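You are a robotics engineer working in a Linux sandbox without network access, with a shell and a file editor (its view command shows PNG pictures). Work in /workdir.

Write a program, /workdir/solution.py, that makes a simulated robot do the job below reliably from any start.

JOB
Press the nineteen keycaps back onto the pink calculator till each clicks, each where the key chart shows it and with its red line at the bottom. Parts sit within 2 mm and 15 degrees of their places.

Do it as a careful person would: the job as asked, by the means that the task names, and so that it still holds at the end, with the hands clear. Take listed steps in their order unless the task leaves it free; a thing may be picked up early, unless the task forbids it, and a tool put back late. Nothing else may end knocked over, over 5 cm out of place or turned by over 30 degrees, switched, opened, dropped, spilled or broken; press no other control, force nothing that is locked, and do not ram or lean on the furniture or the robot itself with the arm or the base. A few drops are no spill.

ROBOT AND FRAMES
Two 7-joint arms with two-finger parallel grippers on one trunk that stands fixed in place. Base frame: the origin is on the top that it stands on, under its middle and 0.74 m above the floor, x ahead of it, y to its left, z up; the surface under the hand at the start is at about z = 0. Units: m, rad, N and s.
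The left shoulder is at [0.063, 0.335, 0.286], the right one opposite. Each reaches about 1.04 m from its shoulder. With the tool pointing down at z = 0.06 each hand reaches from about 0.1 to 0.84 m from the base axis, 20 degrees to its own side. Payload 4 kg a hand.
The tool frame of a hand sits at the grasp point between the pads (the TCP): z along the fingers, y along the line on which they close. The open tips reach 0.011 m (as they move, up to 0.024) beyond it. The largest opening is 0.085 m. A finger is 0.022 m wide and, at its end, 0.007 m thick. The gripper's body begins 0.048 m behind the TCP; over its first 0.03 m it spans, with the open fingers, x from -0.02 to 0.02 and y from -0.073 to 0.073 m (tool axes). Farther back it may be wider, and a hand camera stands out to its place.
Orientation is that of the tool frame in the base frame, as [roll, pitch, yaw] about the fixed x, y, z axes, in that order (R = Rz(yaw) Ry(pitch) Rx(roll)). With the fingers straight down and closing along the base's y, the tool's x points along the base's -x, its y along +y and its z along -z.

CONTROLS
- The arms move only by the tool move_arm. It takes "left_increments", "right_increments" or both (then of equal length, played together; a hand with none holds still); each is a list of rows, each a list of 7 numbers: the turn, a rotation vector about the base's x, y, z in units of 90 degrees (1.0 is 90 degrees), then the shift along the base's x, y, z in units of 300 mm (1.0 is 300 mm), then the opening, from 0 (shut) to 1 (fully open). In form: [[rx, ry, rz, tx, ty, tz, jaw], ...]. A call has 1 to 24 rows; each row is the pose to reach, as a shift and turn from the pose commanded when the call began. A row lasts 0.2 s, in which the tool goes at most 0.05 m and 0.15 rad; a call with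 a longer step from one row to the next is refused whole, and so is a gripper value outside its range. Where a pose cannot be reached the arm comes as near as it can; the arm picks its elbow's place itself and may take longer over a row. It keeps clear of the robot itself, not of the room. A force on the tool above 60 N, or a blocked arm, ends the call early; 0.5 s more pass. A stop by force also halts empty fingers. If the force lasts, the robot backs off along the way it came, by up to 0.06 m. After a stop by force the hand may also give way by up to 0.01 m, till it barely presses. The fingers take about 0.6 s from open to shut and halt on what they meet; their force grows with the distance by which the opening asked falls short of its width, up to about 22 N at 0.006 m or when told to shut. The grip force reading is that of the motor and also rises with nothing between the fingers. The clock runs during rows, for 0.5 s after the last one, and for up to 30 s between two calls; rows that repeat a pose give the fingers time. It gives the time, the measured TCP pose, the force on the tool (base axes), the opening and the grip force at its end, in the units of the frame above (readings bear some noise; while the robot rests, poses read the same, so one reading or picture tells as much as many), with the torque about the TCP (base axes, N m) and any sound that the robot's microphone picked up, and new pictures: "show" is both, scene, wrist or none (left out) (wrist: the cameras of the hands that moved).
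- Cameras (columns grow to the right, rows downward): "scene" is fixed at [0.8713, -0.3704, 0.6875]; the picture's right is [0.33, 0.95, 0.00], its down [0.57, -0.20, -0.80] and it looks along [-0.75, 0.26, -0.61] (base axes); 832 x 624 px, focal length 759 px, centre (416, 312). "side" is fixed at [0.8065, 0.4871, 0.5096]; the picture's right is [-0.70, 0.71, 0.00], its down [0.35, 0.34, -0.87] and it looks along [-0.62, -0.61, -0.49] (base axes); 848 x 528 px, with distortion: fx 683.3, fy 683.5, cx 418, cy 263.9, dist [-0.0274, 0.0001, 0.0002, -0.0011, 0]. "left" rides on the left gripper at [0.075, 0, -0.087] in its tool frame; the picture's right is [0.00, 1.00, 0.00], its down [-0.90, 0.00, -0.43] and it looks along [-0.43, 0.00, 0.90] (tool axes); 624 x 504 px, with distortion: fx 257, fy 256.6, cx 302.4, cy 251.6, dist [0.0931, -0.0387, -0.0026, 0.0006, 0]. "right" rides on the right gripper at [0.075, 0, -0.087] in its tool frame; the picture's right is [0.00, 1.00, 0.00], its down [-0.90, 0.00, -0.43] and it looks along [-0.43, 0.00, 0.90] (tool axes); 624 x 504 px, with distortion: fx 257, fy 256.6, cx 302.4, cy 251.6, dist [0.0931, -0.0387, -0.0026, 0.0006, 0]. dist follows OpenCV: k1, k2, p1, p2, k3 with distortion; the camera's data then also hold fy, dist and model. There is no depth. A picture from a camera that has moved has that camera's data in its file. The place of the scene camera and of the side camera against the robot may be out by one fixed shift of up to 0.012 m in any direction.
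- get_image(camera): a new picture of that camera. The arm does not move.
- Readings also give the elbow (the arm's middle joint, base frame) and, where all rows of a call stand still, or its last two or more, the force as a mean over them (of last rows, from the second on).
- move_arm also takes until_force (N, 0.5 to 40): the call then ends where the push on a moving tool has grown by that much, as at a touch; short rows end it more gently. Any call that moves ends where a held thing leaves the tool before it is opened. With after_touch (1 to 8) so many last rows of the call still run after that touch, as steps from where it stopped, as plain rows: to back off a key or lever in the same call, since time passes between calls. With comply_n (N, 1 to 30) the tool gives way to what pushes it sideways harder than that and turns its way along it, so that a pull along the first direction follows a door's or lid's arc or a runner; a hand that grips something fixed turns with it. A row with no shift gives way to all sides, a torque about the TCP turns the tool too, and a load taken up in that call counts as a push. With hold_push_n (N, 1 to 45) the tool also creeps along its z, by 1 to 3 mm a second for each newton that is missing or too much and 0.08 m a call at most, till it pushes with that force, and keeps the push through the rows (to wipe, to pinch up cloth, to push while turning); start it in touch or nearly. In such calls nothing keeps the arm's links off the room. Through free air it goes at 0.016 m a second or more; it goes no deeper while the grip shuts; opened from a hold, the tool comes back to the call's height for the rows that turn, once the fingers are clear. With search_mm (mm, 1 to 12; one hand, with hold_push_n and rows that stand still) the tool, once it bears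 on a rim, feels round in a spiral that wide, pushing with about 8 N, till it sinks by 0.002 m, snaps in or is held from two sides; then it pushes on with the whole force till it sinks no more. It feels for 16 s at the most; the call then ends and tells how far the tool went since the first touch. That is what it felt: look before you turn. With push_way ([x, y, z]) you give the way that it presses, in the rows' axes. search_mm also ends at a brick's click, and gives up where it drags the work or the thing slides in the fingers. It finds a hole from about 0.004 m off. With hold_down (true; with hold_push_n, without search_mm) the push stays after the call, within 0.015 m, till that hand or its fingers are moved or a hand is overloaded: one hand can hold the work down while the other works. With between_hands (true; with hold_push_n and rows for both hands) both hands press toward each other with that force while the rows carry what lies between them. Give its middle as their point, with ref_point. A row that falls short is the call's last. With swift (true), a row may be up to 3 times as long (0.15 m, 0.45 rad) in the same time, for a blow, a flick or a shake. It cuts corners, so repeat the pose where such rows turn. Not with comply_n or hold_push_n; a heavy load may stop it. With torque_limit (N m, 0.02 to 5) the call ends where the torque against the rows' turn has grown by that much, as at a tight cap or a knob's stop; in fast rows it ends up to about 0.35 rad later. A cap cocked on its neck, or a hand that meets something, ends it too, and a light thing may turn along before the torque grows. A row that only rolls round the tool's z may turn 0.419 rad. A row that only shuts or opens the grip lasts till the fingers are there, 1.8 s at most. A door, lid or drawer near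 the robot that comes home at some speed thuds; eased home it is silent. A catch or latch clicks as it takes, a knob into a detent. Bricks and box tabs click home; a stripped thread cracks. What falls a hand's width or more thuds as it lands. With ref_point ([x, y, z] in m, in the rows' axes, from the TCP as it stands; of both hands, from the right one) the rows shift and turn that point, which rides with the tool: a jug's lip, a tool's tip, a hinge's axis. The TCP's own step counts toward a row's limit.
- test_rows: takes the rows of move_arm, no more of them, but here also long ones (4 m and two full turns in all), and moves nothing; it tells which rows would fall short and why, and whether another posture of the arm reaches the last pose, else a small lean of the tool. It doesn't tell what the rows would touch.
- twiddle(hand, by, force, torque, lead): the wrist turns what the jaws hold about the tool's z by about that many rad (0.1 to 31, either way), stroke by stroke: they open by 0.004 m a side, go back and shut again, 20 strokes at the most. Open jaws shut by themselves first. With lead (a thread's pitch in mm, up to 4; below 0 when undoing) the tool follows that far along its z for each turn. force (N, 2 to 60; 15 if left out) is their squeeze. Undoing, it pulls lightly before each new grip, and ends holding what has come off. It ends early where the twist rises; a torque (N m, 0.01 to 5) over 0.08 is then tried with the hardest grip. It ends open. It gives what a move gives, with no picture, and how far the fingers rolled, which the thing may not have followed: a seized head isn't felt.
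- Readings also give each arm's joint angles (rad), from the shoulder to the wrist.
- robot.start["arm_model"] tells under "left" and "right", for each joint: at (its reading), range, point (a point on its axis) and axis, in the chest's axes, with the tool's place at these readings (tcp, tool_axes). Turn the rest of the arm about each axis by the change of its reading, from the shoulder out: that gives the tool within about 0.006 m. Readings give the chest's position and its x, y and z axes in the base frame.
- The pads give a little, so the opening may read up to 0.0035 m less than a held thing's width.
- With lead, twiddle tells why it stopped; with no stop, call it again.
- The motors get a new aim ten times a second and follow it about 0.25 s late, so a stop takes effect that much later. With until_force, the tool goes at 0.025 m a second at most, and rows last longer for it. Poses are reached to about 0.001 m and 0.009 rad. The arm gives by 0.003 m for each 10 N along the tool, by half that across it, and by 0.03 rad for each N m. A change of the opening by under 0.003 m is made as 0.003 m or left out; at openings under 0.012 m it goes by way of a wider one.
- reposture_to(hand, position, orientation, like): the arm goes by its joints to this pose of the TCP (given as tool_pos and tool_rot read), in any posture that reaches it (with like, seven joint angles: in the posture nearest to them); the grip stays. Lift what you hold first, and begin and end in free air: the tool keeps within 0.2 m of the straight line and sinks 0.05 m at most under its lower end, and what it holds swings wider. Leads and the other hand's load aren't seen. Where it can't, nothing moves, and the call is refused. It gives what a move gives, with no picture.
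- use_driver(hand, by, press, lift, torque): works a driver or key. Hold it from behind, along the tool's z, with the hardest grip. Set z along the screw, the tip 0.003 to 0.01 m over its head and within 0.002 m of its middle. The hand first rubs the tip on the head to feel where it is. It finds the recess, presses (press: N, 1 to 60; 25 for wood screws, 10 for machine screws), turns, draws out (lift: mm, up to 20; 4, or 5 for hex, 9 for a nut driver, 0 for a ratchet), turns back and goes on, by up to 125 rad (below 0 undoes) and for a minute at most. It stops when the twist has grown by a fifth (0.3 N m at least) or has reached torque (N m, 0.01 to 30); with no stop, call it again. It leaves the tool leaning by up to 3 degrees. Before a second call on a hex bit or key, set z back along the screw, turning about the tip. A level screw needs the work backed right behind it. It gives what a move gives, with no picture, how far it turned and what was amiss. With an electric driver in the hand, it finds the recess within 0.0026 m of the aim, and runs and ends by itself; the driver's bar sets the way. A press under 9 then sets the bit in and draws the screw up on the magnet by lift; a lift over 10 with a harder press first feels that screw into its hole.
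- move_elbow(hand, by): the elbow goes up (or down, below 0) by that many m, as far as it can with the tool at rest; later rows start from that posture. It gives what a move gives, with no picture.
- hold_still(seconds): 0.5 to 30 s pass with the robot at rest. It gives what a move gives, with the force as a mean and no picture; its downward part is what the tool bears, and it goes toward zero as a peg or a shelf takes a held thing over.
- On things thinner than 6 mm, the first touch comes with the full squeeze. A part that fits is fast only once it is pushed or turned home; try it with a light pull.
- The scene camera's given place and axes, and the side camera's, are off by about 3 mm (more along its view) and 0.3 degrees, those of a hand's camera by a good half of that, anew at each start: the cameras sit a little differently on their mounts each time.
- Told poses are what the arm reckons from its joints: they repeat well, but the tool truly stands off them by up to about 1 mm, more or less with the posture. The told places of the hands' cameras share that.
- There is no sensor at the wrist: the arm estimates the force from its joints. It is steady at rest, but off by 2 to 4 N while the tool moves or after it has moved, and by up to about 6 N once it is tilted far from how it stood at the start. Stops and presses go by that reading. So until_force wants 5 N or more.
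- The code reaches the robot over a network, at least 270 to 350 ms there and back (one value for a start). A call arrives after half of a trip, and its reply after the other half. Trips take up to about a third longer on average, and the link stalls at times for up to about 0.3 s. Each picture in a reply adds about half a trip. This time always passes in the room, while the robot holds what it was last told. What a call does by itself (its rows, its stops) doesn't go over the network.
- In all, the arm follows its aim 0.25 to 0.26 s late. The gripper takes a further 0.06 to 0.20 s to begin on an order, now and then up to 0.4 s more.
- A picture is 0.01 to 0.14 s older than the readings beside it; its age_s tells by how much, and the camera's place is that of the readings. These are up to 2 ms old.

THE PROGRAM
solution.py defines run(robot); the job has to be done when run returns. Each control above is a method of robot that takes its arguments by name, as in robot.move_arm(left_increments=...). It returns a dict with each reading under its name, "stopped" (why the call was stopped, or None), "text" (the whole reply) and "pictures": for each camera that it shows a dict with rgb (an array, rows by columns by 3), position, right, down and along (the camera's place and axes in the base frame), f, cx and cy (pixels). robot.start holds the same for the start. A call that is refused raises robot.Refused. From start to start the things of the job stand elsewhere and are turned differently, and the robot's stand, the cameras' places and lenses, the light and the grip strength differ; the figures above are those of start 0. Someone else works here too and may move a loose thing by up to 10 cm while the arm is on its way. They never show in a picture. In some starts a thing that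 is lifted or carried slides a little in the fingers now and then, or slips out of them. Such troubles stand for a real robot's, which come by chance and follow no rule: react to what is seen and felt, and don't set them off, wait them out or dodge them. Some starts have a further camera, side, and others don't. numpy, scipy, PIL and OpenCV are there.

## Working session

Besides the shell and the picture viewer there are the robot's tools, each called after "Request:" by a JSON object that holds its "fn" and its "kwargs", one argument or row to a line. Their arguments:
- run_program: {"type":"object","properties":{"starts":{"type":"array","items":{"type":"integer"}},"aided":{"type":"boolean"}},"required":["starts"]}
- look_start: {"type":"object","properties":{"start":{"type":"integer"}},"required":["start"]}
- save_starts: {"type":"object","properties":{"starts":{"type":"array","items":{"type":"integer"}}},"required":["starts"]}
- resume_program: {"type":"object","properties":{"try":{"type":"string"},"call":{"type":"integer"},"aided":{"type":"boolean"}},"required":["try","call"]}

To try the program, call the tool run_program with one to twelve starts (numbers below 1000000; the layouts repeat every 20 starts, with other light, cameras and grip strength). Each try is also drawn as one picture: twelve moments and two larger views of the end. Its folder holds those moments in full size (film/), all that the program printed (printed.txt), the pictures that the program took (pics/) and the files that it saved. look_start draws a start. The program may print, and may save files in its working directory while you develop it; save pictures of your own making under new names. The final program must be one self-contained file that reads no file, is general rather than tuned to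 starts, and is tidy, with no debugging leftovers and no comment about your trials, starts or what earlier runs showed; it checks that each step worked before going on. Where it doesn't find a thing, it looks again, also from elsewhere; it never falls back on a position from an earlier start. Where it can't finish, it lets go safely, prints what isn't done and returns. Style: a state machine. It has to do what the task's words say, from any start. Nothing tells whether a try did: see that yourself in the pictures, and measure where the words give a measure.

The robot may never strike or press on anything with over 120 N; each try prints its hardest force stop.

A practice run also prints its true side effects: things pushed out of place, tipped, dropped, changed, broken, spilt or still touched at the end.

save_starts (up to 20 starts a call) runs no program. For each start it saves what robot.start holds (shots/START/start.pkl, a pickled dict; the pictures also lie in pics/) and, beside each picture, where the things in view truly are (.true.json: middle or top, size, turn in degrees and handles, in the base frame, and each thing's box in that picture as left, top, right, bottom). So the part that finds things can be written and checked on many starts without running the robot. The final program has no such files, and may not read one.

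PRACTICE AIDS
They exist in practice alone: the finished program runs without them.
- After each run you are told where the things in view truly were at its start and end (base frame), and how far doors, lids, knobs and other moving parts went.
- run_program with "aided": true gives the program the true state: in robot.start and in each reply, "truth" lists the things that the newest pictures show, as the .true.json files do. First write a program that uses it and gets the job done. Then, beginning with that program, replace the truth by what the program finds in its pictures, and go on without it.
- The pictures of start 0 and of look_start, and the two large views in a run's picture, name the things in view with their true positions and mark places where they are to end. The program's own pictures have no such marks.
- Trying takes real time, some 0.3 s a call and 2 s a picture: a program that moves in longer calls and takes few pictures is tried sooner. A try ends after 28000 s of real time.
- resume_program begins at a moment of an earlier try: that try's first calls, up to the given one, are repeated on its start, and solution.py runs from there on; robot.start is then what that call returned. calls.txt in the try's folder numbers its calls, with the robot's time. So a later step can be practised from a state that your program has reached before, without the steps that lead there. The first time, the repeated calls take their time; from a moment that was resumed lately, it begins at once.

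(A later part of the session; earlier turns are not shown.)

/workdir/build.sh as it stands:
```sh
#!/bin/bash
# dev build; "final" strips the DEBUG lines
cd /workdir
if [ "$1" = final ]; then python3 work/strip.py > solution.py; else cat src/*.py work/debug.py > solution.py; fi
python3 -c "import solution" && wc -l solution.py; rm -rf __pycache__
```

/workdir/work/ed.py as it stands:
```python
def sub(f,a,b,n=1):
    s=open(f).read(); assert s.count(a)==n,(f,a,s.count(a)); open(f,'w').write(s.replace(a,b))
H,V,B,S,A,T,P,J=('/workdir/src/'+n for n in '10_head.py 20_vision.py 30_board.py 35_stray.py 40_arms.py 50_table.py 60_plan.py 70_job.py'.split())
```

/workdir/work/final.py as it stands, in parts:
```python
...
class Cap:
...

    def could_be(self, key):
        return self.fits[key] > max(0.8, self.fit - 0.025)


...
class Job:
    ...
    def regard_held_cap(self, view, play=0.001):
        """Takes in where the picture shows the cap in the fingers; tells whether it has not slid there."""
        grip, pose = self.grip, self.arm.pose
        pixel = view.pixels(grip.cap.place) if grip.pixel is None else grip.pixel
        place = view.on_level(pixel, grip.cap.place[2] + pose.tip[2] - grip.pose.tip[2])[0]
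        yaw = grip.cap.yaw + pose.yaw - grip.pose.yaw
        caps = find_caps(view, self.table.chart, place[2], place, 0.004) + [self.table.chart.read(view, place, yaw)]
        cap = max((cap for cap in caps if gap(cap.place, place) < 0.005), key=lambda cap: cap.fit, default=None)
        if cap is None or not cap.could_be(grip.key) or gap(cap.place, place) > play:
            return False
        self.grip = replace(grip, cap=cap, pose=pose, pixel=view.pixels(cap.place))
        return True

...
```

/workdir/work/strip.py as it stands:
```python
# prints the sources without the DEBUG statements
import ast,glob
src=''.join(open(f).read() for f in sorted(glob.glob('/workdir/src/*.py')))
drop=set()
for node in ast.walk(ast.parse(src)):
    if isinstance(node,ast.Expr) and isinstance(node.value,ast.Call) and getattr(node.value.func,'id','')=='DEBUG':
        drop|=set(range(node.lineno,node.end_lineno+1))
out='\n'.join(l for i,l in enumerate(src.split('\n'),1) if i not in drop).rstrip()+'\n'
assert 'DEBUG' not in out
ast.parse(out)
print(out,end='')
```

View /workdir/work/a.png

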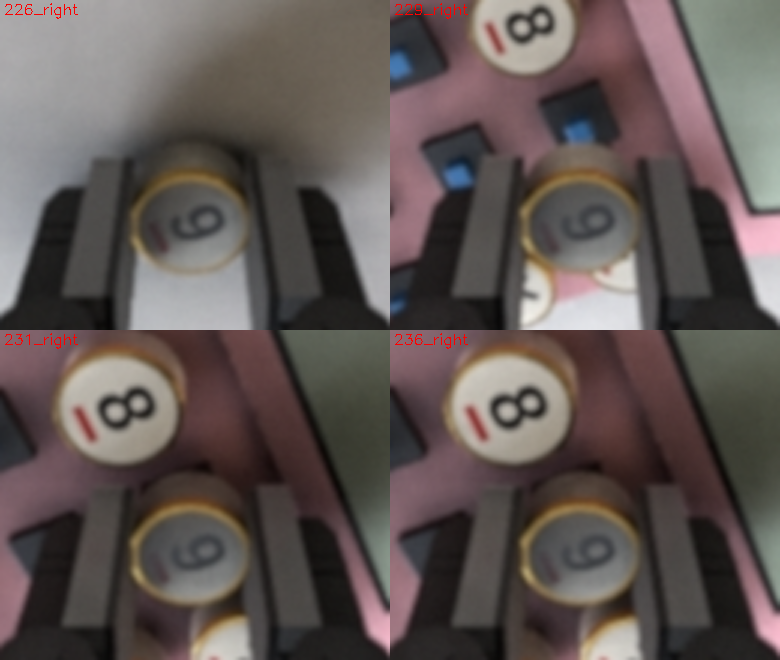

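```bash
cd /workdir/work; cat > e74.py <<'EOF'
from ed import *
sub(V,"""    def could_be(self, key):
        return self.fits[key] > max(0.8, self.fit - 0.025)""","""    def could_be(self, key, floor=0.8):
        return self.fits[key] > max(floor, self.fit - 0.025)""")
sub(J,"not cap.could_be(grip.key) or","not cap.could_be(grip.key, 0.7) or")
EOF
PYTHONPATH=. python3 e74.py; cd ..; cp -r src src_v8; ./build.sh final; python3 work/strip.py > work/final.py; python3 work/lint.py; awk 'length>120' solution.py; grep -nE "DEBUG|open\(|pickle|start [0-9]|run [0-9]|trial" solution.py; cp solution.py work/solution_037_final.py; sed -n '/^class Board/,/^def find_strays/p' solution.py | head -330
```

```text
1895 solution.py
unused top run
unused local find_standing cost
undefined set()
class Board:
    """The keyboard: the middle of its keys, and the way towards its display."""
    middle: np.ndarray
    yaw: float

    def keys(self, z):
        return at_height(self.middle, z) + KEY_OFFSETS @ spin(self.yaw).T

    def outline(self, z, margin):
        corners = [(along, across, z) for along in (BOARD_FRONT - margin, BOARD_BACK + margin)
                   for across in (-BOARD_SIDE - margin, BOARD_SIDE + margin)]
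        return self.middle + corners @ spin(self.yaw).T

    def covers(self, points, margin=0.0):
        along, across, _ = np.moveaxis((points - self.middle) @ spin(self.yaw), -1, 0)
        return (BOARD_FRONT - margin < along) & (along < BOARD_BACK + margin) & (np.abs(across) < BOARD_SIDE + margin)

    def bears(self, cap, key):
        """Whether the cap is that of the key and sits on its stem the right way round."""
        return (cap.could_be(key) and gap(cap.place, self.keys(0.0)[key]) < 0.002
                and abs(wrap(cap.yaw - self.yaw)) < 0.22)


@dataclass
class Sighting:
    """The keyboard as one picture shows it."""
    board: Board
    stems: dict                 # key -> pixel of its bare stem
    caps: dict                  # key -> the cap that sits at its place


def find_pink(view):
    """The middle of the largest pink patch on the table, if it is large enough for the calculator."""
    step = 0.003
    grid = view.level_grid(0.015, step, 0.45)
    colours = view.colours(grid)
    red, yellow = tints(colours)
    seen = view.shows(grid)
    ground = seen & (colours[..., 1] > np.percentile(colours[..., 1][seen], 60))
    pink = (seen & (red - np.median(red[ground]) > 0.17) & (yellow - np.median(yellow[ground]) < 0.0)
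            & (colours[..., 0] > 0.55 * np.median(colours[..., 0][ground])))
    pink = cv2.morphologyEx(pink.astype(np.uint8), cv2.MORPH_OPEN, np.ones((2, 2), np.uint8))
    pink = cv2.morphologyEx(pink, cv2.MORPH_CLOSE, np.ones((9, 9), np.uint8))
    count, labels, stats, _ = cv2.connectedComponentsWithStats(pink)
    if count < 2 or stats[1:, 4].max() * step ** 2 < 0.003:
        return None
    return grid[labels == 1 + stats[1:, 4].argmax()].mean(0)


def find_stems(view):
    """Pixels of the blue stems that stand whole and alone on their dark housings."""
    rgb = cv2.GaussianBlur(view.rgb, (0, 0), 0.5)
    white = np.percentile(rgb[:int(view.finger_row)].reshape(-1, 3), 90, axis=0)
    blue = rgb[..., 2] / white[2] - rgb[..., 0] / white[0]
    count, labels, stats, _ = cv2.connectedComponentsWithStats((blue > 0.13).astype(np.uint8))
    stems = []
    for i in range(1, count):
        left, top, width, height, area = stats[i]
        if area < 9 or min(left, top) < 2 or left + width > blue.shape[1] - 2 or top + height > blue.shape[0] - 2:
            continue
        box = np.s_[top - 1:top + height + 1, left - 1:left + width + 1]
        peak = blue[box][labels[box] == i].max()
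        weight = np.clip(blue[box] / peak * 5 - 1, 0, 1) * cv2.dilate((labels[box] == i).astype(np.uint8), None)
        v, u = np.mgrid[box]
        pixel = np.array([(weight * u).sum(), (weight * v).sum()]) / weight.sum()
        place = view.on_level(pixel, STEM_Z)[0]
        steps = view.pixels(place + np.array([[1e-3, 0, 0], [0, 1e-3, 0], [0, 0, 1e-3]])) - pixel
        outline = 25 * sum(abs(np.linalg.det(steps[list(pair)])) for pair in ((0, 1), (0, 2), (1, 2)))
        if peak > 0.2 and 0.62 < weight.sum() / outline < 1.7 and view.detail(place) > 550 and view.shows(place):
            stems.append(pixel)
    return np.array(stems).reshape(-1, 2)


def fit_board(guess, stems, caps):
    """Moves a guess onto the stems and caps near its keys; returns it with what it matched."""
    board, at_stem, at_cap = guess, {}, {}
    for tolerance in (0.011, 0.006, 0.003, 0.0018):
        keys = board.keys(0.0)[:, :2]
        at_stem = {int(d.argmin()): i for i, stem in enumerate(stems)
                   if (d := np.linalg.norm(keys - stem[:2], axis=1)).min() < tolerance}
        at_cap = {cap.key: i for i, cap in enumerate(caps) if gap(keys[cap.key], cap.place) < tolerance}
        if len(at_stem) + len(at_cap) < 3:
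            return None
        seen = np.array([stems[i][:2] for i in at_stem.values()] + [caps[i].place[:2] for i in at_cap.values()])
        model = KEY_OFFSETS[[*at_stem, *at_cap], :2]
        weight = 1 / (1 + (np.linalg.norm(seen - keys[[*at_stem, *at_cap]], axis=1) / (0.25 * tolerance)) ** 2)
        weight /= weight.sum()
        a, b = (model - weight @ model) @ [1, 1j], (seen - weight @ seen) @ [1, 1j]
        yaw = float(np.angle(weight @ (b * a.conj())))
        board = Board(at_height(weight @ seen - spin(yaw)[:2, :2] @ (weight @ model), 0.0), yaw)
    return board, at_stem, at_cap


def find_board(view, chart, guess=None):
    """The keyboard from its bare stems and the caps on it; None unless the picture settles it."""
    pixels = find_stems(view)
    stems = view.on_level(pixels, STEM_Z) if len(pixels) else []
    caps = [cap for cap in find_caps(view, chart, SEATED_Z, reach=0.22) if view.shows(cap.place)]
    guesses = [] if guess is None else [guess]
    guesses += [Board(cap.place - spin(cap.yaw) @ KEY_OFFSETS[cap.key], cap.yaw) for cap in caps]
    fits = [fit for fit in (fit_board(g, stems, caps) for g in guesses) if fit]
    if not fits:
        return None
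    board, at_stem, at_cap = max(fits, key=lambda fit: len(fit[1]) + 1.5 * len(fit[2]))
    keys = board.keys(SEATED_Z)
    on_keys = {key: cap for key in range(len(keys)) for cap in caps if gap(cap.place, keys[key]) < 0.006}
    unseen = {key for key in np.flatnonzero(view.shows(keys, 25)) if key not in at_stem and key not in on_keys}
    astray = [s for s in stems if board.covers(s, 0.03) and min(gap(s, key) for key in keys) > 0.006]
    if len(at_stem) + len(at_cap) < 5 or astray or len(unseen) > (3 if at_cap else 0):
        return None
    return Sighting(board, {key: pixels[i] for key, i in at_stem.items()}, on_keys)


def mount_error(views, sightings):
    """The error of a hand camera's mount, from pictures of the keyboard at different turns of the wrist."""
    marks = []
    for view, sighting in zip(views, sightings):
        caps = {key: cap for key, cap in sighting.caps.items() if cap.key == key}
        marks.append((list(sighting.stems) + list(caps), [STEM_Z] * len(sighting.stems) + [SEATED_Z] * len(caps),
                      np.array([*sighting.stems.values(), *(view.pixels(cap.place) for cap in caps.values())])))

    def misses(x):
        keys, result = Board(x[:2], x[2]).keys(0.0), [x[3:6] / 0.005, x[6:] / 0.008]
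        for view, (index, heights, pixels) in zip(views, marks):
            view.remount(x[3:])
            result.append((view.pixels(keys[index] + np.outer(heights, UP)) - pixels).ravel())
        return np.concatenate(result)

    first = sightings[0].board
    fit = least_squares(misses, [*first.middle[:2], first.yaw, *np.zeros(6)], loss="soft_l1", f_scale=0.5, x_scale=1e-3)
    return fit.x[3:] if np.median(np.abs(fit.fun)) < 0.5 and np.abs(fit.x[3:6]).max() < 0.007 else None


# ---------------------------------------------------------------------------------------------
# What stands on the table
# ---------------------------------------------------------------------------------------------

def find_standing(views):
    """Points above the table that the first picture has in common with the others (a plane sweep)."""
    first = views[0]
    size = (first.rgb.shape[1], int(first.finger_row))

    def lens(view):
        return np.array([[view.focal[0], 0, view.centre[0]], [0, view.focal[1], view.centre[1]], [0, 0, 1]])

    def texture(view):
        log = np.log(cv2.GaussianBlur(view.rgb, (0, 0), 0.7) + 25)
        fine = cv2.undistort(log - cv2.GaussianBlur(log, (0, 0), 5), lens(view), view.dist)[:size[1]]
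        return np.ascontiguousarray(fine)

    images = [texture(view) for view in views]
    back = first.axes.T @ np.linalg.inv(lens(first))
    drops = 1 / np.linspace(1 / 1.2, 1 / 0.11, 90)
    costs = np.zeros((len(drops), size[1], size[0]), np.float32)
    for cost, drop in zip(costs, drops):
        for view, image in zip(views[1:], images[1:]):
            warp = lens(view) @ view.axes @ (np.eye(3) - np.outer(first.position - view.position, UP) / drop) @ back
            moved = cv2.warpPerspective(image, warp, size, flags=cv2.INTER_LINEAR | cv2.WARP_INVERSE_MAP)
            cost += cv2.blur(cv2.absdiff(moved, images[0]).sum(-1), (7, 7)) / (len(views) - 1)
    best, lowest = costs.argmin(0), costs.min(0)
    costs[np.abs(np.arange(len(drops), dtype=np.int16)[:, None, None] - best.astype(np.int16)) <= 3] = np.inf
    contrast = cv2.blur(np.abs(images[0]).sum(-1), (7, 7))
    sure = (lowest < 0.72 * costs.min(0)) & (lowest < 0.55 * contrast) & (np.abs(images[0]).sum(-1) > 0.15)
    v, u = np.nonzero(sure)
    rays = np.c_[u, v, np.ones(len(u))] @ back.T
    points = first.position - rays * (drops[best[v, u]] / rays[:, 2])[:, None]
    points = points[(points[:, 2] > 0.022) & (np.linalg.norm(points - first.position, axis=1) < 0.45)]
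    points = points[cKDTree(points).query_ball_point(points, 0.007, return_length=True) >= 20]
    points = np.unique(np.round(points / 0.004), axis=0) * 0.004
    floating = (points[:, 2] > 0.07) & (cKDTree(points).query_ball_point(points, 0.03, return_length=True) < 25)
    return points[~floating]


# ---------------------------------------------------------------------------------------------
# Caps that have fallen and lie in any way
# ---------------------------------------------------------------------------------------------

@dataclass
class Stray:
    middle: np.ndarray
    normal: np.ndarray          # out of its face
    likeness: float
    marks: float


def half_height(normals):
    """How far a cap with this normal reaches below its middle."""
    upright = np.abs(normals[..., 2]).clip(0, 1)
    return CAP_HEIGHT / 2 * upright + CAP_RADIUS * np.sqrt(1 - upright ** 2)


BODY, GOLD, PRINT, SOCKET, BESIDE, RIDGE, HOLE = range(7)


def cap_surface():
    """Samples of a cap: radius, angle, height above its middle, area, facing (up, out), what shows there."""
    face = ((0, 4, 4, PRINT), (4, 7, 8, PRINT), (7, 9, 14, BODY), (9, 10, 20, GOLD), (11, 13, 14, BESIDE))
    underside = ((0, 2.4, 4, SOCKET), (3.6, 7, 8, BODY), (7, 8.8, 14, BODY), (8.8, 10, 20, BODY), (11, 13, 14, BESIDE))
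    wall = ((-8.5, -6.5, BESIDE), (-5.5, -4, BODY), (-4, 0, BODY), (0, 3, BODY), (3.7, 5.5, GOLD), (6.5, 8.5, BESIDE))
    samples = []                # like the zones above, in mm
    for up, zones in ((1, face), (-1, underside)):
        for inner, outer, count, kind in zones:
            area = np.pi * (outer ** 2 - inner ** 2) / count
            samples += [((inner + outer) / 2, 2 * np.pi * k / count, 5.5 * up, area, up, 0, kind) for k in range(count)]
    for low, high, kind in wall:
        area = (high - low) * 10 * np.pi / 9
        samples += [(10, np.pi * (k + 0.5) / 9, (low + high) / 2, area, 0, 1, kind) for k in range(18)]
    return np.array(samples).T * np.array([1e-3, 1, 1e-3, 1 / (100 * np.pi), 1, 1, 1])[:, None]


class Clues:
    """For each pixel of a picture, how much it speaks for each part of a cap other than those with these faces."""
    SURFACE = cap_surface()
    KINDS = SURFACE[-1].astype(int)

    def __init__(self, view, board, faces):
        self.view = view
        rgb = cv2.GaussianBlur(view.rgb, (0, 0), 0.7)
        maps = np.stack([np.log(rgb[..., 1] + 15.0), *tints(rgb)], -1)
        plain = maps[:int(view.finger_row)].reshape(-1, 3)
        plain = plain[plain[:, 1] < np.percentile(plain[:, 1], 10) + 0.12]
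        light, red, yellow = np.moveaxis(maps - np.median(plain[plain[:, 0] > np.median(plain[:, 0])], axis=0), -1, 0)
        yellow = yellow + 0.08 * np.minimum(light, 0)
        calculator = self.painted([board.outline(HOUSING_Z, -0.004)])
        round_about = cv2.medianBlur((np.where(red < 0.15, yellow, 0.0) * 500).clip(0, 255).astype(np.uint8), 71) / 500
        warmth = yellow + 0.35 * red.clip(0, 0.15) + np.where(calculator, 0.08, -round_about)
        cream = np.minimum.reduce([(warmth - 0.012) / 0.04, (red + 0.06) / 0.03,
                                   (0.25 + yellow - red) / 0.08, (light + 1.2) / 0.25]).clip(0, 1)
        glare = np.minimum((light - light.max() + 0.07) / 0.03,
                           (cv2.morphologyEx(light, cv2.MORPH_TOPHAT, np.ones((35, 35), np.uint8)) - 0.03) / 0.04)
        cream = np.maximum(cream, glare.clip(0, 1))
        gold = np.minimum((yellow - 0.14) / 0.1, (red + 0.02) / 0.03).clip(0, 1)
        dark = ((cv2.dilate(light, np.ones((15, 15), np.uint8)) - light - 0.5) / 0.4).clip(0, 1)
        filled = cv2.morphologyEx(cream, cv2.MORPH_CLOSE, np.ones((11, 11), np.uint8))
        new = 1 - self.painted([ring(face, 0.0106) + ring(face - CAP_HEIGHT * UP, 0.0106) for face in faces])
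        inner = self.painted([ring(face, 0.0078) for face in faces])
        off_rims = 1 + inner - self.painted([ring(face, 0.011) + ring(face - 0.003 * UP, 0.011) for face in faces])
        ridge = cv2.morphologyEx(yellow, cv2.MORPH_TOPHAT, disc(11)) * (red > -0.05)
        hole = cv2.morphologyEx(light, cv2.MORPH_BLACKHAT, disc(17)) * (1 - inner)
        self.gains = np.dstack([cream * (1 + new) - 1 - gold, cream * (1 + new) - 2 + gold * (1 + 3 * off_rims),
                                filled * (1 + new) - 1 - 2 * gold, 2 * dark * (2 - inner) - 2, -cream * new,
                                cv2.dilate(ridge, None), cv2.dilate(hole, None)]).astype(np.float32)

    def painted(self, shapes):
        mask = np.zeros(self.view.rgb.shape[:2], np.float32)
        for points in shapes:
            cv2.fillConvexPoly(mask, cv2.convexHull(self.view.pixels(points).round().astype(np.int32)), 1.0)
        return mask

    def gain(self, points, kinds):
        u, v = np.moveaxis(self.view.pixels(points).round().astype(int), -1, 0)
        return self.gains[v.clip(0, self.gains.shape[0] - 1), u.clip(0, self.gains.shape[1] - 1), kinds]

    def sample(self, middles, normals):
        """The points on caps with these middles and normals, and how much of each the camera sees."""
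        radius, angle, height, area, up, out, _ = self.SURFACE
        back = unit(self.view.position - middles)
        across = unit(np.cross(normals, back))
        axes = np.stack([across, np.cross(normals, across), normals], 1)
        points = np.c_[radius * np.cos(angle), radius * np.sin(angle), height] @ axes + middles[:, None]
        shown = np.einsum("nij,nj->ni", axes, back) @ [out * np.cos(angle), out * np.sin(angle), up]
        return points, shown.clip(0) * area

    def likeness(self, middles, normals):
        """How well such caps explain the picture; about 1 for a true one."""
        points, weights = self.sample(middles, normals)
        return (self.gain(points, self.KINDS) * weights).sum(1)

    def marks(self, middle, normal):
        """How plainly the cap's thin gold rim and its dark socket show; above 1 on a true one."""
        points, weights = self.sample(middle[None], normal[None])
        return [(self.gain(points, sign) * weights)[0, self.KINDS == kind].sum()
                / (weights[0, self.KINDS == kind].sum() + 0.025) / least
                for kind, sign, least in ((GOLD, RIDGE, 0.09), (SOCKET, HOLE, 0.33))]


def fit_stray(clues, start, board, mounted):
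    """The cap that best explains the pictures near a place, by rounds of random change and choice."""
    random = np.random.default_rng(0)
    poses, taken = np.r_[start, 0.0, 0.0, 0.0][None], board.keys(0.0)[list(mounted), :2]
    for count, shift, turn in ((2500, 0.003, 1.0), *((500, 0.002 * 0.75 ** k, 0.35 * 0.75 ** k) for k in range(7))):
        changed = poses[np.arange(count) % len(poses)] + random.normal(size=(count, 6)) * np.repeat([shift, turn], 3)
        poses = np.vstack([poses[:-1], changed])
        poses[:, 3:] = unit(poses[:, 3:])
        low = half_height(poses[:, 3:])
        on_caps = np.linalg.norm(poses[:, None, :2] - taken, axis=2).min(1, initial=1.0) < 0.012
        floor = np.maximum.reduce([low, (DECK_Z + np.maximum(low, CAP_RADIUS)) * board.covers(poses[:, :3], -0.004),
                                   (SEATED_Z + CAP_HEIGHT / 2) * on_caps])
        poses[:, 2] = poses[:, 2].clip(floor, low + DISPLAY_Z)
        scores = np.mean([clue.likeness(poses[:, :3], poses[:, 3:]) for clue in clues], axis=0)
        if not board.covers(start, 0.012):
            scores -= 0.25 * np.abs(poses[:, 5]) * np.hypot(poses[:, 3], poses[:, 4]) + 15 * (poses[:, 2] - low)
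        poses = poses[np.argsort(-scores)[:40]]
    middle, normal = poses[0, :3], poses[0, 3:]
    marks = np.mean([clue.marks(middle, normal) for clue in clues], axis=0)
    return Stray(middle, normal, float(scores.max()), marks.max())


def find_strays(clues, board, mounted):
```

Request:
{"fn": "run_program", "kwargs": {
  "starts": [114,115,116,117,118,119,120,121,122,123,124,125]
}}

```text
start 114: the program ran to its end; ended at 633 s after 381 calls; force stops 0; side effects: none; picture: runs/037_start114/film.png
truly, at the start (base frame, m): desk calculator middle [0.225, 0.025, 0.018], turned -97.0 degrees; keycap middle [0.182, -0.098, 0.006], turned -102.0 degrees; keycap middle [0.228, 0.154, 0.006], turned -127.0 degrees; keycap middle [0.179, 0.208, 0.006], turned -70.0 degrees; keycap middle [0.27, -0.094, 0.006], turned -96.0 degrees; keycap middle [0.18, 0.266, 0.006], turned -106.0 degrees; keycap middle [0.179, 0.14, 0.006], turned -124.0 degrees; keycap middle [0.301, 0.342, 0.006], turned -34.0 degrees; keycap middle [0.176, -0.145, 0.006], turned -126.0 degrees; keycap middle [0.272, 0.164, 0.006], turned -59.0 degrees; keycap middle [0.325, 0.216, 0.006], turned -67.0 degrees; keycap middle [0.22, 0.204, 0.006], turned -72.0 degrees; keycap middle [0.158, -0.23, 0.006], turned -137.0 degrees; keycap middle [0.236, 0.273, 0.006], turned 128.0 degrees; keycap middle [0.269, -0.233, 0.006], turned -176.0 degrees; keycap middle [0.225, -0.092, 0.006], turned -107.0 degrees
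truly, at the end (base frame, m): desk calculator middle [0.224, 0.026, 0.018], turned -97.0 degrees; keycap middle [0.246, 0.051, 0.026], turned -97.0 degrees; keycap middle [0.243, 0.024, 0.026], turned -97.0 degrees; keycap middle [0.24, -0.003, 0.026], turned -98.0 degrees; keycap middle [0.237, -0.03, 0.026], turned -99.0 degrees; keycap middle [0.223, 0.081, 0.026], turned -97.0 degrees; keycap middle [0.219, 0.054, 0.026], turned -100.0 degrees; keycap middle [0.216, 0.027, 0.026], turned -97.0 degrees; keycap middle [0.213, 0.0, 0.026], turned -96.0 degrees; keycap middle [0.21, -0.027, 0.026], turned -96.0 degrees; keycap middle [0.196, 0.084, 0.026], turned -97.0 degrees; keycap middle [0.193, 0.057, 0.026], turned -100.0 degrees; keycap middle [0.189, 0.03, 0.026], turned -98.0 degrees; keycap middle [0.186, 0.003, 0.026], turned -97.0 degrees; keycap middle [0.183, -0.023, 0.026], turned -96.0 degrees; keycap middle [0.169, 0.087, 0.026], turned -96.0 degrees
All caps have clicked home and match the chart.

start 115: the program ran to its end; ended at 646 s after 383 calls; force stops 0; side effects: none; picture: runs/037_start115/film.png
truly, at the start (base frame, m): desk calculator middle [0.28, -0.02, 0.018], turned -90.0 degrees; keycap middle [0.206, -0.127, 0.006], turned -96.0 degrees; keycap middle [0.278, 0.1, 0.006], turned -122.0 degrees; keycap middle [0.213, 0.153, 0.006], turned -87.0 degrees; keycap middle [0.323, -0.126, 0.006], turned -143.0 degrees; keycap middle [0.232, 0.239, 0.006], turned -142.0 degrees; keycap middle [0.23, 0.092, 0.006], turned -100.0 degrees; keycap middle [0.256, 0.348, 0.006], turned -111.0 degrees; keycap middle [0.206, -0.188, 0.006], turned -30.0 degrees; keycap middle [0.341, 0.105, 0.006], turned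 -58.0 degrees; keycap middle [0.374, 0.171, 0.006], turned -59.0 degrees; keycap middle [0.289, 0.167, 0.006], turned -94.0 degrees; keycap middle [0.362, -0.291, 0.006], turned -28.0 degrees; keycap middle [0.228, 0.196, 0.006], turned 77.0 degrees; keycap middle [0.358, -0.239, 0.006], turned -71.0 degrees; keycap middle [0.277, -0.139, 0.006], turned -106.0 degrees
truly, at the end (base frame, m): desk calculator middle [0.28, -0.026, 0.018], turned -88.0 degrees; keycap middle [0.298, 0.001, 0.026], turned -88.0 degrees; keycap middle [0.299, -0.026, 0.026], turned -88.0 degrees; keycap middle [0.3, -0.052, 0.026], turned -88.0 degrees; keycap middle [0.301, -0.079, 0.026], turned -88.0 degrees; keycap middle [0.27, 0.027, 0.026], turned -86.0 degrees; keycap middle [0.271, 0.0, 0.026], turned -89.0 degrees; keycap middle [0.272, -0.027, 0.026], turned -88.0 degrees; keycap middle [0.273, -0.053, 0.026], turned -86.0 degrees; keycap middle [0.274, -0.08, 0.026], turned -90.0 degrees; keycap middle [0.243, 0.026, 0.026], turned -88.0 degrees; keycap middle [0.244, -0.001, 0.026], turned -88.0 degrees; keycap middle [0.245, -0.027, 0.026], turned -90.0 degrees; keycap middle [0.246, -0.054, 0.026], turned -88.0 degrees; keycap middle [0.247, -0.081, 0.026], turned -89.0 degrees; keycap middle [0.216, 0.025, 0.026], turned -85.0 degrees
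All caps have clicked home and match the chart.

start 116: the program ran to its end; ended at 702 s after 411 calls; force stops 0; side effects: none; picture: runs/037_start116/film.png
truly, at the start (base frame, m): desk calculator middle [0.263, -0.008, 0.018], turned -87.0 degrees; keycap middle [0.21, -0.143, 0.006], turned -76.0 degrees; keycap middle [0.304, 0.104, 0.006], turned -129.0 degrees; keycap middle [0.217, 0.164, 0.006], turned -90.0 degrees; keycap middle [0.352, -0.138, 0.006], turned 167.0 degrees; keycap middle [0.226, 0.204, 0.006], turned -120.0 degrees; keycap middle [0.213, 0.116, 0.006], turned -115.0 degrees; keycap middle [0.243, 0.254, 0.006], turned 77.0 degrees; keycap middle [0.223, -0.187, 0.006], turned 64.0 degrees; keycap middle [0.367, 0.114, 0.006], turned 72.0 degrees; keycap middle [0.371, 0.16, 0.006], turned -174.0 degrees; keycap middle [0.26, 0.099, 0.006], turned -70.0 degrees; keycap middle [0.339, -0.286, 0.006], turned -55.0 degrees; keycap middle [0.273, 0.182, 0.006], turned -109.0 degrees; keycap middle [0.384, -0.18, 0.006], turned 126.0 degrees; keycap middle [0.282, -0.155, 0.006], turned -87.0 degrees
truly, at the end (base frame, m): desk calculator middle [0.263, -0.012, 0.018], turned -86.0 degrees; keycap middle [0.281, 0.016, 0.026], turned -88.0 degrees; keycap middle [0.282, -0.011, 0.026], turned -86.0 degrees; keycap middle [0.284, -0.038, 0.026], turned -85.0 degrees; keycap middle [0.286, -0.065, 0.026], turned -86.0 degrees; keycap middle [0.252, 0.041, 0.026], turned -88.0 degrees; keycap middle [0.254, 0.014, 0.026], turned -89.0 degrees; keycap middle [0.255, -0.013, 0.026], turned -88.0 degrees; keycap middle [0.257, -0.04, 0.026], turned -86.0 degrees; keycap middle [0.259, -0.067, 0.026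], turned -86.0 degrees; keycap middle [0.225, 0.04, 0.026], turned -88.0 degrees; keycap middle [0.227, 0.013, 0.026], turned -88.0 degrees; keycap middle [0.228, -0.014, 0.026], turned -87.0 degrees; keycap middle [0.23, -0.041, 0.026], turned -87.0 degrees; keycap middle [0.232, -0.068, 0.026], turned -89.0 degrees; keycap middle [0.198, 0.038, 0.026], turned -85.0 degrees
A cap has slipped out of the fingers and is looked for.
A cap has slipped out of the fingers and is looked for.
All caps have clicked home and match the chart.

start 117: the program ran to its end; ended at 632 s after 384 calls; force stops 0; side effects: none; picture: runs/037_start117/film.png
truly, at the start (base frame, m): desk calculator middle [0.223, 0.031, 0.018], turned -89.0 degrees; keycap middle [0.165, -0.093, 0.006], turned -96.0 degrees; keycap middle [0.229, 0.153, 0.006], turned -157.0 degrees; keycap middle [0.184, 0.201, 0.006], turned 175.0 degrees; keycap middle [0.303, -0.086, 0.006], turned -98.0 degrees; keycap middle [0.167, 0.3, 0.006], turned -102.0 degrees; keycap middle [0.168, 0.151, 0.006], turned -80.0 degrees; keycap middle [0.206, 0.417, 0.006], turned 74.0 degrees; keycap middle [0.179, -0.156, 0.006], turned -72.0 degrees; keycap middle [0.281, 0.16, 0.006], turned -68.0 degrees; keycap middle [0.272, 0.219, 0.006], turned 66.0 degrees; keycap middle [0.23, 0.196, 0.006], turned -87.0 degrees; keycap middle [0.171, -0.216, 0.006], turned -111.0 degrees; keycap middle [0.246, 0.266, 0.006], turned 117.0 degrees; keycap middle [0.255, -0.199, 0.006], turned -76.0 degrees; keycap middle [0.227, -0.083, 0.006], turned -69.0 degrees
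truly, at the end (base frame, m): desk calculator middle [0.223, 0.031, 0.018], turned -89.0 degrees; keycap middle [0.242, 0.058, 0.026], turned -90.0 degrees; keycap middle [0.242, 0.031, 0.026], turned -89.0 degrees; keycap middle [0.242, 0.004, 0.026], turned -90.0 degrees; keycap middle [0.243, -0.023, 0.026], turned -89.0 degrees; keycap middle [0.214, 0.085, 0.026], turned -89.0 degrees; keycap middle [0.215, 0.058, 0.026], turned -88.0 degrees; keycap middle [0.215, 0.031, 0.026], turned -89.0 degrees; keycap middle [0.215, 0.004, 0.026], turned -88.0 degrees; keycap middle [0.216, -0.023, 0.026], turned -87.0 degrees; keycap middle [0.187, 0.085, 0.026], turned -88.0 degrees; keycap middle [0.188, 0.058, 0.026], turned -89.0 degrees; keycap middle [0.188, 0.031, 0.026], turned -89.0 degrees; keycap middle [0.188, 0.004, 0.026], turned -88.0 degrees; keycap middle [0.189, -0.023, 0.026], turned -88.0 degrees; keycap middle [0.16, 0.084, 0.026], turned -88.0 degrees
All caps have clicked home and match the chart.

start 118: the program ran to its end; ended at 603 s after 367 calls; force stops 0; side effects: none; picture: runs/037_start118/film.png
truly, at the start (base frame, m): desk calculator middle [0.273, 0.017, 0.018], turned -87.0 degrees; keycap middle [0.214, -0.092, 0.006], turned -93.0 degrees; keycap middle [0.272, 0.13, 0.006], turned -107.0 degrees; keycap middle [0.233, 0.213, 0.006], turned -65.0 degrees; keycap middle [0.324, -0.095, 0.006], turned -96.0 degrees; keycap middle [0.216, 0.267, 0.006], turned 34.0 degrees; keycap middle [0.208, 0.152, 0.006], turned -91.0 degrees; keycap middle [0.354, 0.364, 0.006], turned 175.0 degrees; keycap middle [0.207, -0.143, 0.006], turned -58.0 degrees; keycap middle [0.333, 0.141, 0.006], turned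 -163.0 degrees; keycap middle [0.337, 0.185, 0.006], turned -66.0 degrees; keycap middle [0.375, 0.195, 0.006], turned -87.0 degrees; keycap middle [0.213, -0.214, 0.006], turned -56.0 degrees; keycap middle [0.27, 0.299, 0.006], turned -81.0 degrees; keycap middle [0.334, -0.208, 0.006], turned 114.0 degrees; keycap middle [0.255, -0.103, 0.006], turned -98.0 degrees
truly, at the end (base frame, m): desk calculator middle [0.273, 0.017, 0.018], turned -87.0 degrees; keycap middle [0.291, 0.045, 0.026], turned -89.0 degrees; keycap middle [0.292, 0.018, 0.026], turned -89.0 degrees; keycap middle [0.293, -0.009, 0.026], turned -87.0 degrees; keycap middle [0.295, -0.036, 0.026], turned -88.0 degrees; keycap middle [0.262, 0.07, 0.026], turned -88.0 degrees; keycap middle [0.264, 0.043, 0.026], turned -89.0 degrees; keycap middle [0.265, 0.016, 0.026], turned -86.0 degrees; keycap middle [0.266, -0.011, 0.026], turned -87.0 degrees; keycap middle [0.268, -0.038, 0.026], turned -88.0 degrees; keycap middle [0.235, 0.069, 0.026], turned -86.0 degrees; keycap middle [0.237, 0.042, 0.026], turned -87.0 degrees; keycap middle [0.238, 0.015, 0.026], turned -87.0 degrees; keycap middle [0.239, -0.012, 0.026], turned -87.0 degrees; keycap middle [0.241, -0.039, 0.026], turned -88.0 degrees; keycap middle [0.208, 0.067, 0.026], turned -86.0 degrees
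All caps have clicked home and match the chart.

start 119: the program ran to its end; ended at 611 s after 378 calls; force stops 0; side effects: none; picture: runs/037_start119/film.png
truly, at the start (base frame, m): desk calculator middle [0.207, 0.027, 0.018], turned -78.0 degrees; keycap middle [0.188, -0.089, 0.006], turned -86.0 degrees; keycap middle [0.238, 0.166, 0.006], turned -115.0 degrees; keycap middle [0.189, 0.205, 0.006], turned -77.0 degrees; keycap middle [0.271, -0.108, 0.006], turned -84.0 degrees; keycap middle [0.162, 0.29, 0.006], turned -130.0 degrees; keycap middle [0.158, 0.151, 0.006], turned -87.0 degrees; keycap middle [0.239, 0.338, 0.006], turned 167.0 degrees; keycap middle [0.168, -0.142, 0.006], turned 34.0 degrees; keycap middle [0.28, 0.153, 0.006], turned -69.0 degrees; keycap middle [0.301, 0.2, 0.006], turned -146.0 degrees; keycap middle [0.244, 0.211, 0.006], turned -88.0 degrees; keycap middle [0.176, -0.194, 0.006], turned -71.0 degrees; keycap middle [0.188, 0.248, 0.006], turned -94.0 degrees; keycap middle [0.271, -0.193, 0.006], turned 44.0 degrees; keycap middle [0.23, -0.094, 0.006], turned -111.0 degrees
truly, at the end (base frame, m): desk calculator middle [0.209, 0.024, 0.018], turned -77.0 degrees; keycap middle [0.222, 0.055, 0.026], turned -77.0 degrees; keycap middle [0.228, 0.028, 0.026], turned -78.0 degrees; keycap middle [0.234, 0.002, 0.026], turned -77.0 degrees; keycap middle [0.239, -0.024, 0.026], turned -78.0 degrees; keycap middle [0.189, 0.075, 0.026], turned -75.0 degrees; keycap middle [0.195, 0.049, 0.026], turned -79.0 degrees; keycap middle [0.201, 0.022, 0.026], turned -77.0 degrees; keycap middle [0.207, -0.004, 0.026], turned -78.0 degrees; keycap middle [0.213, -0.03, 0.026], turned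 -78.0 degrees; keycap middle [0.163, 0.069, 0.026], turned -79.0 degrees; keycap middle [0.169, 0.043, 0.026], turned -76.0 degrees; keycap middle [0.175, 0.016, 0.026], turned -77.0 degrees; keycap middle [0.181, -0.01, 0.026], turned -78.0 degrees; keycap middle [0.187, -0.036, 0.026], turned -75.0 degrees; keycap middle [0.137, 0.063, 0.026], turned -77.0 degrees
All caps have clicked home and match the chart.

start 120: the program ran to its end; ended at 614 s after 384 calls; force stops 0; side effects: none; picture: runs/037_start120/film.png
truly, at the start (base frame, m): desk calculator middle [0.254, -0.029, 0.018], turned -95.0 degrees; keycap middle [0.237, -0.142, 0.006], turned -101.0 degrees; keycap middle [0.282, 0.098, 0.006], turned -113.0 degrees; keycap middle [0.213, 0.142, 0.006], turned -74.0 degrees; keycap middle [0.34, -0.147, 0.006], turned -93.0 degrees; keycap middle [0.236, 0.212, 0.006], turned -41.0 degrees; keycap middle [0.229, 0.087, 0.006], turned -115.0 degrees; keycap middle [0.225, 0.305, 0.006], turned -147.0 degrees; keycap middle [0.23, -0.199, 0.006], turned -55.0 degrees; keycap middle [0.349, 0.084, 0.006], turned -178.0 degrees; keycap middle [0.343, 0.13, 0.006], turned -84.0 degrees; keycap middle [0.261, 0.148, 0.006], turned 44.0 degrees; keycap middle [0.215, -0.25, 0.006], turned -87.0 degrees; keycap middle [0.31, 0.234, 0.006], turned -81.0 degrees; keycap middle [0.346, -0.241, 0.006], turned -33.0 degrees; keycap middle [0.302, -0.145, 0.006], turned -103.0 degrees
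truly, at the end (base frame, m): desk calculator middle [0.25, -0.03, 0.018], turned -96.0 degrees; keycap middle [0.272, -0.005, 0.026], turned -95.0 degrees; keycap middle [0.269, -0.032, 0.026], turned -93.0 degrees; keycap middle [0.267, -0.059, 0.026], turned -96.0 degrees; keycap middle [0.264, -0.085, 0.026], turned -96.0 degrees; keycap middle [0.248, 0.025, 0.026], turned -93.0 degrees; keycap middle [0.245, -0.002, 0.026], turned -95.0 degrees; keycap middle [0.242, -0.029, 0.026], turned -97.0 degrees; keycap middle [0.24, -0.056, 0.026], turned -95.0 degrees; keycap middle [0.237, -0.083, 0.026], turned -95.0 degrees; keycap middle [0.221, 0.027, 0.026], turned -96.0 degrees; keycap middle [0.218, 0.0, 0.026], turned -96.0 degrees; keycap middle [0.215, -0.026, 0.026], turned -94.0 degrees; keycap middle [0.213, -0.053, 0.026], turned -95.0 degrees; keycap middle [0.21, -0.08, 0.026], turned -94.0 degrees; keycap middle [0.194, 0.03, 0.026], turned -96.0 degrees
All caps have clicked home and match the chart.

start 121: the program ran to its end; ended at 664 s after 402 calls; force stops 0; side effects: none; picture: runs/037_start121/film.png
truly, at the start (base frame, m): desk calculator middle [0.23, 0.03, 0.018], turned -90.0 degrees; keycap middle [0.162, -0.097, 0.006], turned 173.0 degrees; keycap middle [0.228, 0.15, 0.006], turned -122.0 degrees; keycap middle [0.277, 0.222, 0.006], turned -91.0 degrees; keycap middle [0.283, -0.086, 0.006], turned -140.0 degrees; keycap middle [0.239, 0.294, 0.006], turned 102.0 degrees; keycap middle [0.166, 0.158, 0.006], turned -109.0 degrees; keycap middle [0.198, 0.345, 0.006], turned -44.0 degrees; keycap middle [0.169, -0.168, 0.006], turned -48.0 degrees; keycap middle [0.275, 0.15, 0.006], turned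 88.0 degrees; keycap middle [0.316, 0.189, 0.006], turned -90.0 degrees; keycap middle [0.155, 0.231, 0.006], turned -92.0 degrees; keycap middle [0.165, -0.216, 0.006], turned -57.0 degrees; keycap middle [0.232, 0.23, 0.006], turned -86.0 degrees; keycap middle [0.273, -0.183, 0.006], turned 53.0 degrees; keycap middle [0.272, -0.136, 0.006], turned -110.0 degrees
truly, at the end (base frame, m): desk calculator middle [0.23, 0.029, 0.018], turned -90.0 degrees; keycap middle [0.249, 0.056, 0.026], turned -91.0 degrees; keycap middle [0.249, 0.029, 0.026], turned -89.0 degrees; keycap middle [0.249, 0.002, 0.026], turned -89.0 degrees; keycap middle [0.249, -0.025, 0.026], turned -90.0 degrees; keycap middle [0.222, 0.083, 0.026], turned -89.0 degrees; keycap middle [0.222, 0.056, 0.026], turned -89.0 degrees; keycap middle [0.222, 0.029, 0.026], turned -91.0 degrees; keycap middle [0.222, 0.002, 0.026], turned -89.0 degrees; keycap middle [0.222, -0.025, 0.026], turned -90.0 degrees; keycap middle [0.195, 0.083, 0.026], turned -91.0 degrees; keycap middle [0.195, 0.056, 0.026], turned -91.0 degrees; keycap middle [0.195, 0.029, 0.026], turned -91.0 degrees; keycap middle [0.195, 0.002, 0.026], turned -91.0 degrees; keycap middle [0.195, -0.025, 0.026], turned -92.0 degrees; keycap middle [0.168, 0.082, 0.026], turned -89.0 degrees
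All caps have clicked home and match the chart.

start 122: the program ran to its end; ended at 632 s after 382 calls; force stops 0; side effects: none; picture: runs/037_start122/film.png
truly, at the start (base frame, m): desk calculator middle [0.196, 0.021, 0.018], turned -92.0 degrees; keycap middle [0.163, -0.092, 0.006], turned -106.0 degrees; keycap middle [0.231, 0.128, 0.006], turned -121.0 degrees; keycap middle [0.176, 0.19, 0.006], turned -83.0 degrees; keycap middle [0.287, -0.088, 0.006], turned -89.0 degrees; keycap middle [0.157, 0.255, 0.006], turned -131.0 degrees; keycap middle [0.168, 0.148, 0.006], turned -90.0 degrees; keycap middle [0.157, 0.375, 0.006], turned -65.0 degrees; keycap middle [0.162, -0.154, 0.006], turned 89.0 degrees; keycap middle [0.287, 0.16, 0.006], turned -72.0 degrees; keycap middle [0.272, 0.209, 0.006], turned 3.0 degrees; keycap middle [0.213, 0.189, 0.006], turned -87.0 degrees; keycap middle [0.173, -0.208, 0.006], turned -58.0 degrees; keycap middle [0.314, 0.321, 0.006], turned -93.0 degrees; keycap middle [0.295, -0.219, 0.006], turned -113.0 degrees; keycap middle [0.228, -0.091, 0.006], turned -107.0 degrees
truly, at the end (base frame, m): desk calculator middle [0.196, 0.021, 0.018], turned -92.0 degrees; keycap middle [0.216, 0.047, 0.026], turned -92.0 degrees; keycap middle [0.215, 0.02, 0.026], turned -88.0 degrees; keycap middle [0.214, -0.007, 0.026], turned -92.0 degrees; keycap middle [0.213, -0.034, 0.026], turned -94.0 degrees; keycap middle [0.191, 0.075, 0.026], turned -91.0 degrees; keycap middle [0.189, 0.048, 0.026], turned -93.0 degrees; keycap middle [0.188, 0.021, 0.026], turned -92.0 degrees; keycap middle [0.187, -0.006, 0.026], turned -93.0 degrees; keycap middle [0.186, -0.033, 0.026],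 turned -92.0 degrees; keycap middle [0.164, 0.076, 0.026], turned -93.0 degrees; keycap middle [0.162, 0.049, 0.026], turned -93.0 degrees; keycap middle [0.161, 0.023, 0.026], turned -92.0 degrees; keycap middle [0.16, -0.004, 0.026], turned -92.0 degrees; keycap middle [0.159, -0.031, 0.026], turned -95.0 degrees; keycap middle [0.137, 0.078, 0.026], turned -91.0 degrees
All caps have clicked home and match the chart.

start 123: the program ran to its end; ended at 802 s after 456 calls; force stops 0; side effects: none; picture: runs/037_start123/film.png
truly, at the start (base frame, m): desk calculator middle [0.23, 0.03, 0.018], turned -90.0 degrees; keycap middle [0.175, -0.079, 0.006], turned -100.0 degrees; keycap middle [0.234, 0.148, 0.006], turned -113.0 degrees; keycap middle [0.265, 0.244, 0.006], turned -79.0 degrees; keycap middle [0.286, -0.094, 0.006], turned 175.0 degrees; keycap middle [0.247, 0.286, 0.006], turned -88.0 degrees; keycap middle [0.172, 0.169, 0.006], turned -116.0 degrees; keycap middle [0.193, 0.405, 0.006], turned -59.0 degrees; keycap middle [0.18, -0.125, 0.006], turned -69.0 degrees; keycap middle [0.285, 0.134, 0.006], turned -71.0 degrees; keycap middle [0.29, 0.184, 0.006], turned -12.0 degrees; keycap middle [0.182, 0.244, 0.006], turned -87.0 degrees; keycap middle [0.188, -0.174, 0.006], turned -20.0 degrees; keycap middle [0.286, 0.378, 0.006], turned 115.0 degrees; keycap middle [0.306, -0.195, 0.006], turned -63.0 degrees; keycap middle [0.223, -0.098, 0.006], turned -120.0 degrees
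truly, at the end (base frame, m): desk calculator middle [0.226, 0.028, 0.018], turned -90.0 degrees; keycap middle [0.245, 0.055, 0.026], turned -91.0 degrees; keycap middle [0.245, 0.028, 0.026], turned -90.0 degrees; keycap middle [0.245, 0.001, 0.026], turned -90.0 degrees; keycap middle [0.245, -0.026, 0.026], turned -90.0 degrees; keycap middle [0.218, 0.082, 0.026], turned -91.0 degrees; keycap middle [0.218, 0.055, 0.026], turned -90.0 degrees; keycap middle [0.218, 0.028, 0.026], turned -91.0 degrees; keycap middle [0.218, 0.001, 0.026], turned -91.0 degrees; keycap middle [0.218, -0.026, 0.026], turned -91.0 degrees; keycap middle [0.191, 0.082, 0.026], turned -90.0 degrees; keycap middle [0.191, 0.055, 0.026], turned -92.0 degrees; keycap middle [0.191, 0.028, 0.026], turned -90.0 degrees; keycap middle [0.191, 0.001, 0.026], turned -88.0 degrees; keycap middle [0.191, -0.026, 0.026], turned -89.0 degrees; keycap middle [0.164, 0.082, 0.026], turned -92.0 degrees
A cap has slipped out of the fingers and is looked for.
All caps have clicked home and match the chart.

start 124: the program ran to its end; ended at 702 s after 408 calls; force stops 0; side effects: none; picture: runs/037_start124/film.png
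truly, at the start (base frame, m): desk calculator middle [0.213, 0.029, 0.018], turned -91.0 degrees; keycap middle [0.175, -0.097, 0.006], turned -99.0 degrees; keycap middle [0.27, 0.184, 0.006], turned -133.0 degrees; keycap middle [0.177, 0.25, 0.006], turned -98.0 degrees; keycap middle [0.292, -0.08, 0.006], turned -92.0 degrees; keycap middle [0.236, 0.324, 0.006], turned -157.0 degrees; keycap middle [0.16, 0.157, 0.006], turned -141.0 degrees; keycap middle [0.179, 0.357, 0.006], turned -107.0 degrees; keycap middle [0.177, -0.176, 0.006], turned -54.0 degrees; keycap middle [0.212, 0.148, 0.006], turned 25.0 degrees; keycap middle [0.316, 0.203, 0.006], turned -140.0 degrees; keycap middle [0.201, 0.188, 0.006], turned -79.0 degrees; keycap middle [0.183, -0.221, 0.006], turned 7.0 degrees; keycap middle [0.233, 0.278, 0.006], turned -100.0 degrees; keycap middle [0.329, -0.191, 0.006], turned -119.0 degrees; keycap middle [0.232, -0.083, 0.006], turned 63.0 degrees
truly, at the end (base frame, m): desk calculator middle [0.212, 0.029, 0.018], turned -91.0 degrees; keycap middle [0.232, 0.055, 0.026], turned -90.0 degrees; keycap middle [0.231, 0.028, 0.026], turned -93.0 degrees; keycap middle [0.231, 0.001, 0.026], turned -93.0 degrees; keycap middle [0.23, -0.026, 0.026], turned -93.0 degrees; keycap middle [0.206, 0.083, 0.026], turned -91.0 degrees; keycap middle [0.205, 0.056, 0.026], turned -90.0 degrees; keycap middle [0.204, 0.029, 0.026], turned -92.0 degrees; keycap middle [0.204, 0.002, 0.026], turned -92.0 degrees; keycap middle [0.203, -0.025, 0.026], turned -90.0 degrees; keycap middle [0.179, 0.084, 0.026], turned -92.0 degrees; keycap middle [0.178, 0.057, 0.026], turned -93.0 degrees; keycap middle [0.177, 0.03, 0.026], turned -93.0 degrees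; keycap middle [0.177, 0.003, 0.026], turned -92.0 degrees; keycap middle [0.176, -0.024, 0.026], turned -91.0 degrees; keycap middle [0.152, 0.084, 0.026], turned -89.0 degrees
A cap has slipped out of the fingers and is looked for.
All caps have clicked home and match the chart.

start 125: the program ran to its end; ended at 679 s after 407 calls; force stops 0; side effects: none; picture: runs/037_start125/film.png
truly, at the start (base frame, m): desk calculator middle [0.274, -0.133, 0.018], turned -91.0 degrees; keycap middle [0.217, -0.257, 0.006], turned -175.0 degrees; keycap middle [0.296, 0.006, 0.006], turned -143.0 degrees; keycap middle [0.214, 0.048, 0.006], turned -115.0 degrees; keycap middle [0.304, -0.248, 0.006], turned -85.0 degrees; keycap middle [0.222, 0.109, 0.006], turned -103.0 degrees; keycap middle [0.219, 0.005, 0.006], turned -167.0 degrees; keycap middle [0.338, 0.184, 0.006], turned -24.0 degrees; keycap middle [0.348, -0.252, 0.006], turned -55.0 degrees; keycap middle [0.344, 0.017, 0.006], turned -166.0 degrees; keycap middle [0.33, 0.106, 0.006], turned -79.0 degrees; keycap middle [0.269, 0.052, 0.006], turned -61.0 degrees; keycap middle [0.219, -0.32, 0.006], turned -28.0 degrees; keycap middle [0.213, 0.17, 0.006], turned 4.0 degrees; keycap middle [0.336, -0.405, 0.006], turned 99.0 degrees; keycap middle [0.258, -0.246, 0.006], turned 7.0 degrees
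truly, at the end (base frame, m): desk calculator middle [0.274, -0.133, 0.018], turned -91.0 degrees; keycap middle [0.293, -0.107, 0.026], turned -91.0 degrees; keycap middle [0.293, -0.134, 0.026], turned -91.0 degrees; keycap middle [0.292, -0.161, 0.026], turned -92.0 degrees; keycap middle [0.291, -0.188, 0.026], turned -92.0 degrees; keycap middle [0.267, -0.079, 0.026], turned -90.0 degrees; keycap middle [0.266, -0.106, 0.026], turned -92.0 degrees; keycap middle [0.266, -0.133, 0.026], turned -92.0 degrees; keycap middle [0.265, -0.16, 0.026], turned -90.0 degrees; keycap middle [0.264, -0.187, 0.026], turned -92.0 degrees; keycap middle [0.24, -0.079, 0.026], turned -92.0 degrees; keycap middle [0.239, -0.106, 0.026], turned -92.0 degrees; keycap middle [0.239, -0.133, 0.026], turned -91.0 degrees; keycap middle [0.238, -0.16, 0.026], turned -91.0 degrees; keycap middle [0.237, -0.187, 0.026], turned -91.0 degrees; keycap middle [0.213, -0.078, 0.026], turned -91.0 degrees
All caps have clicked home and match the chart.
```

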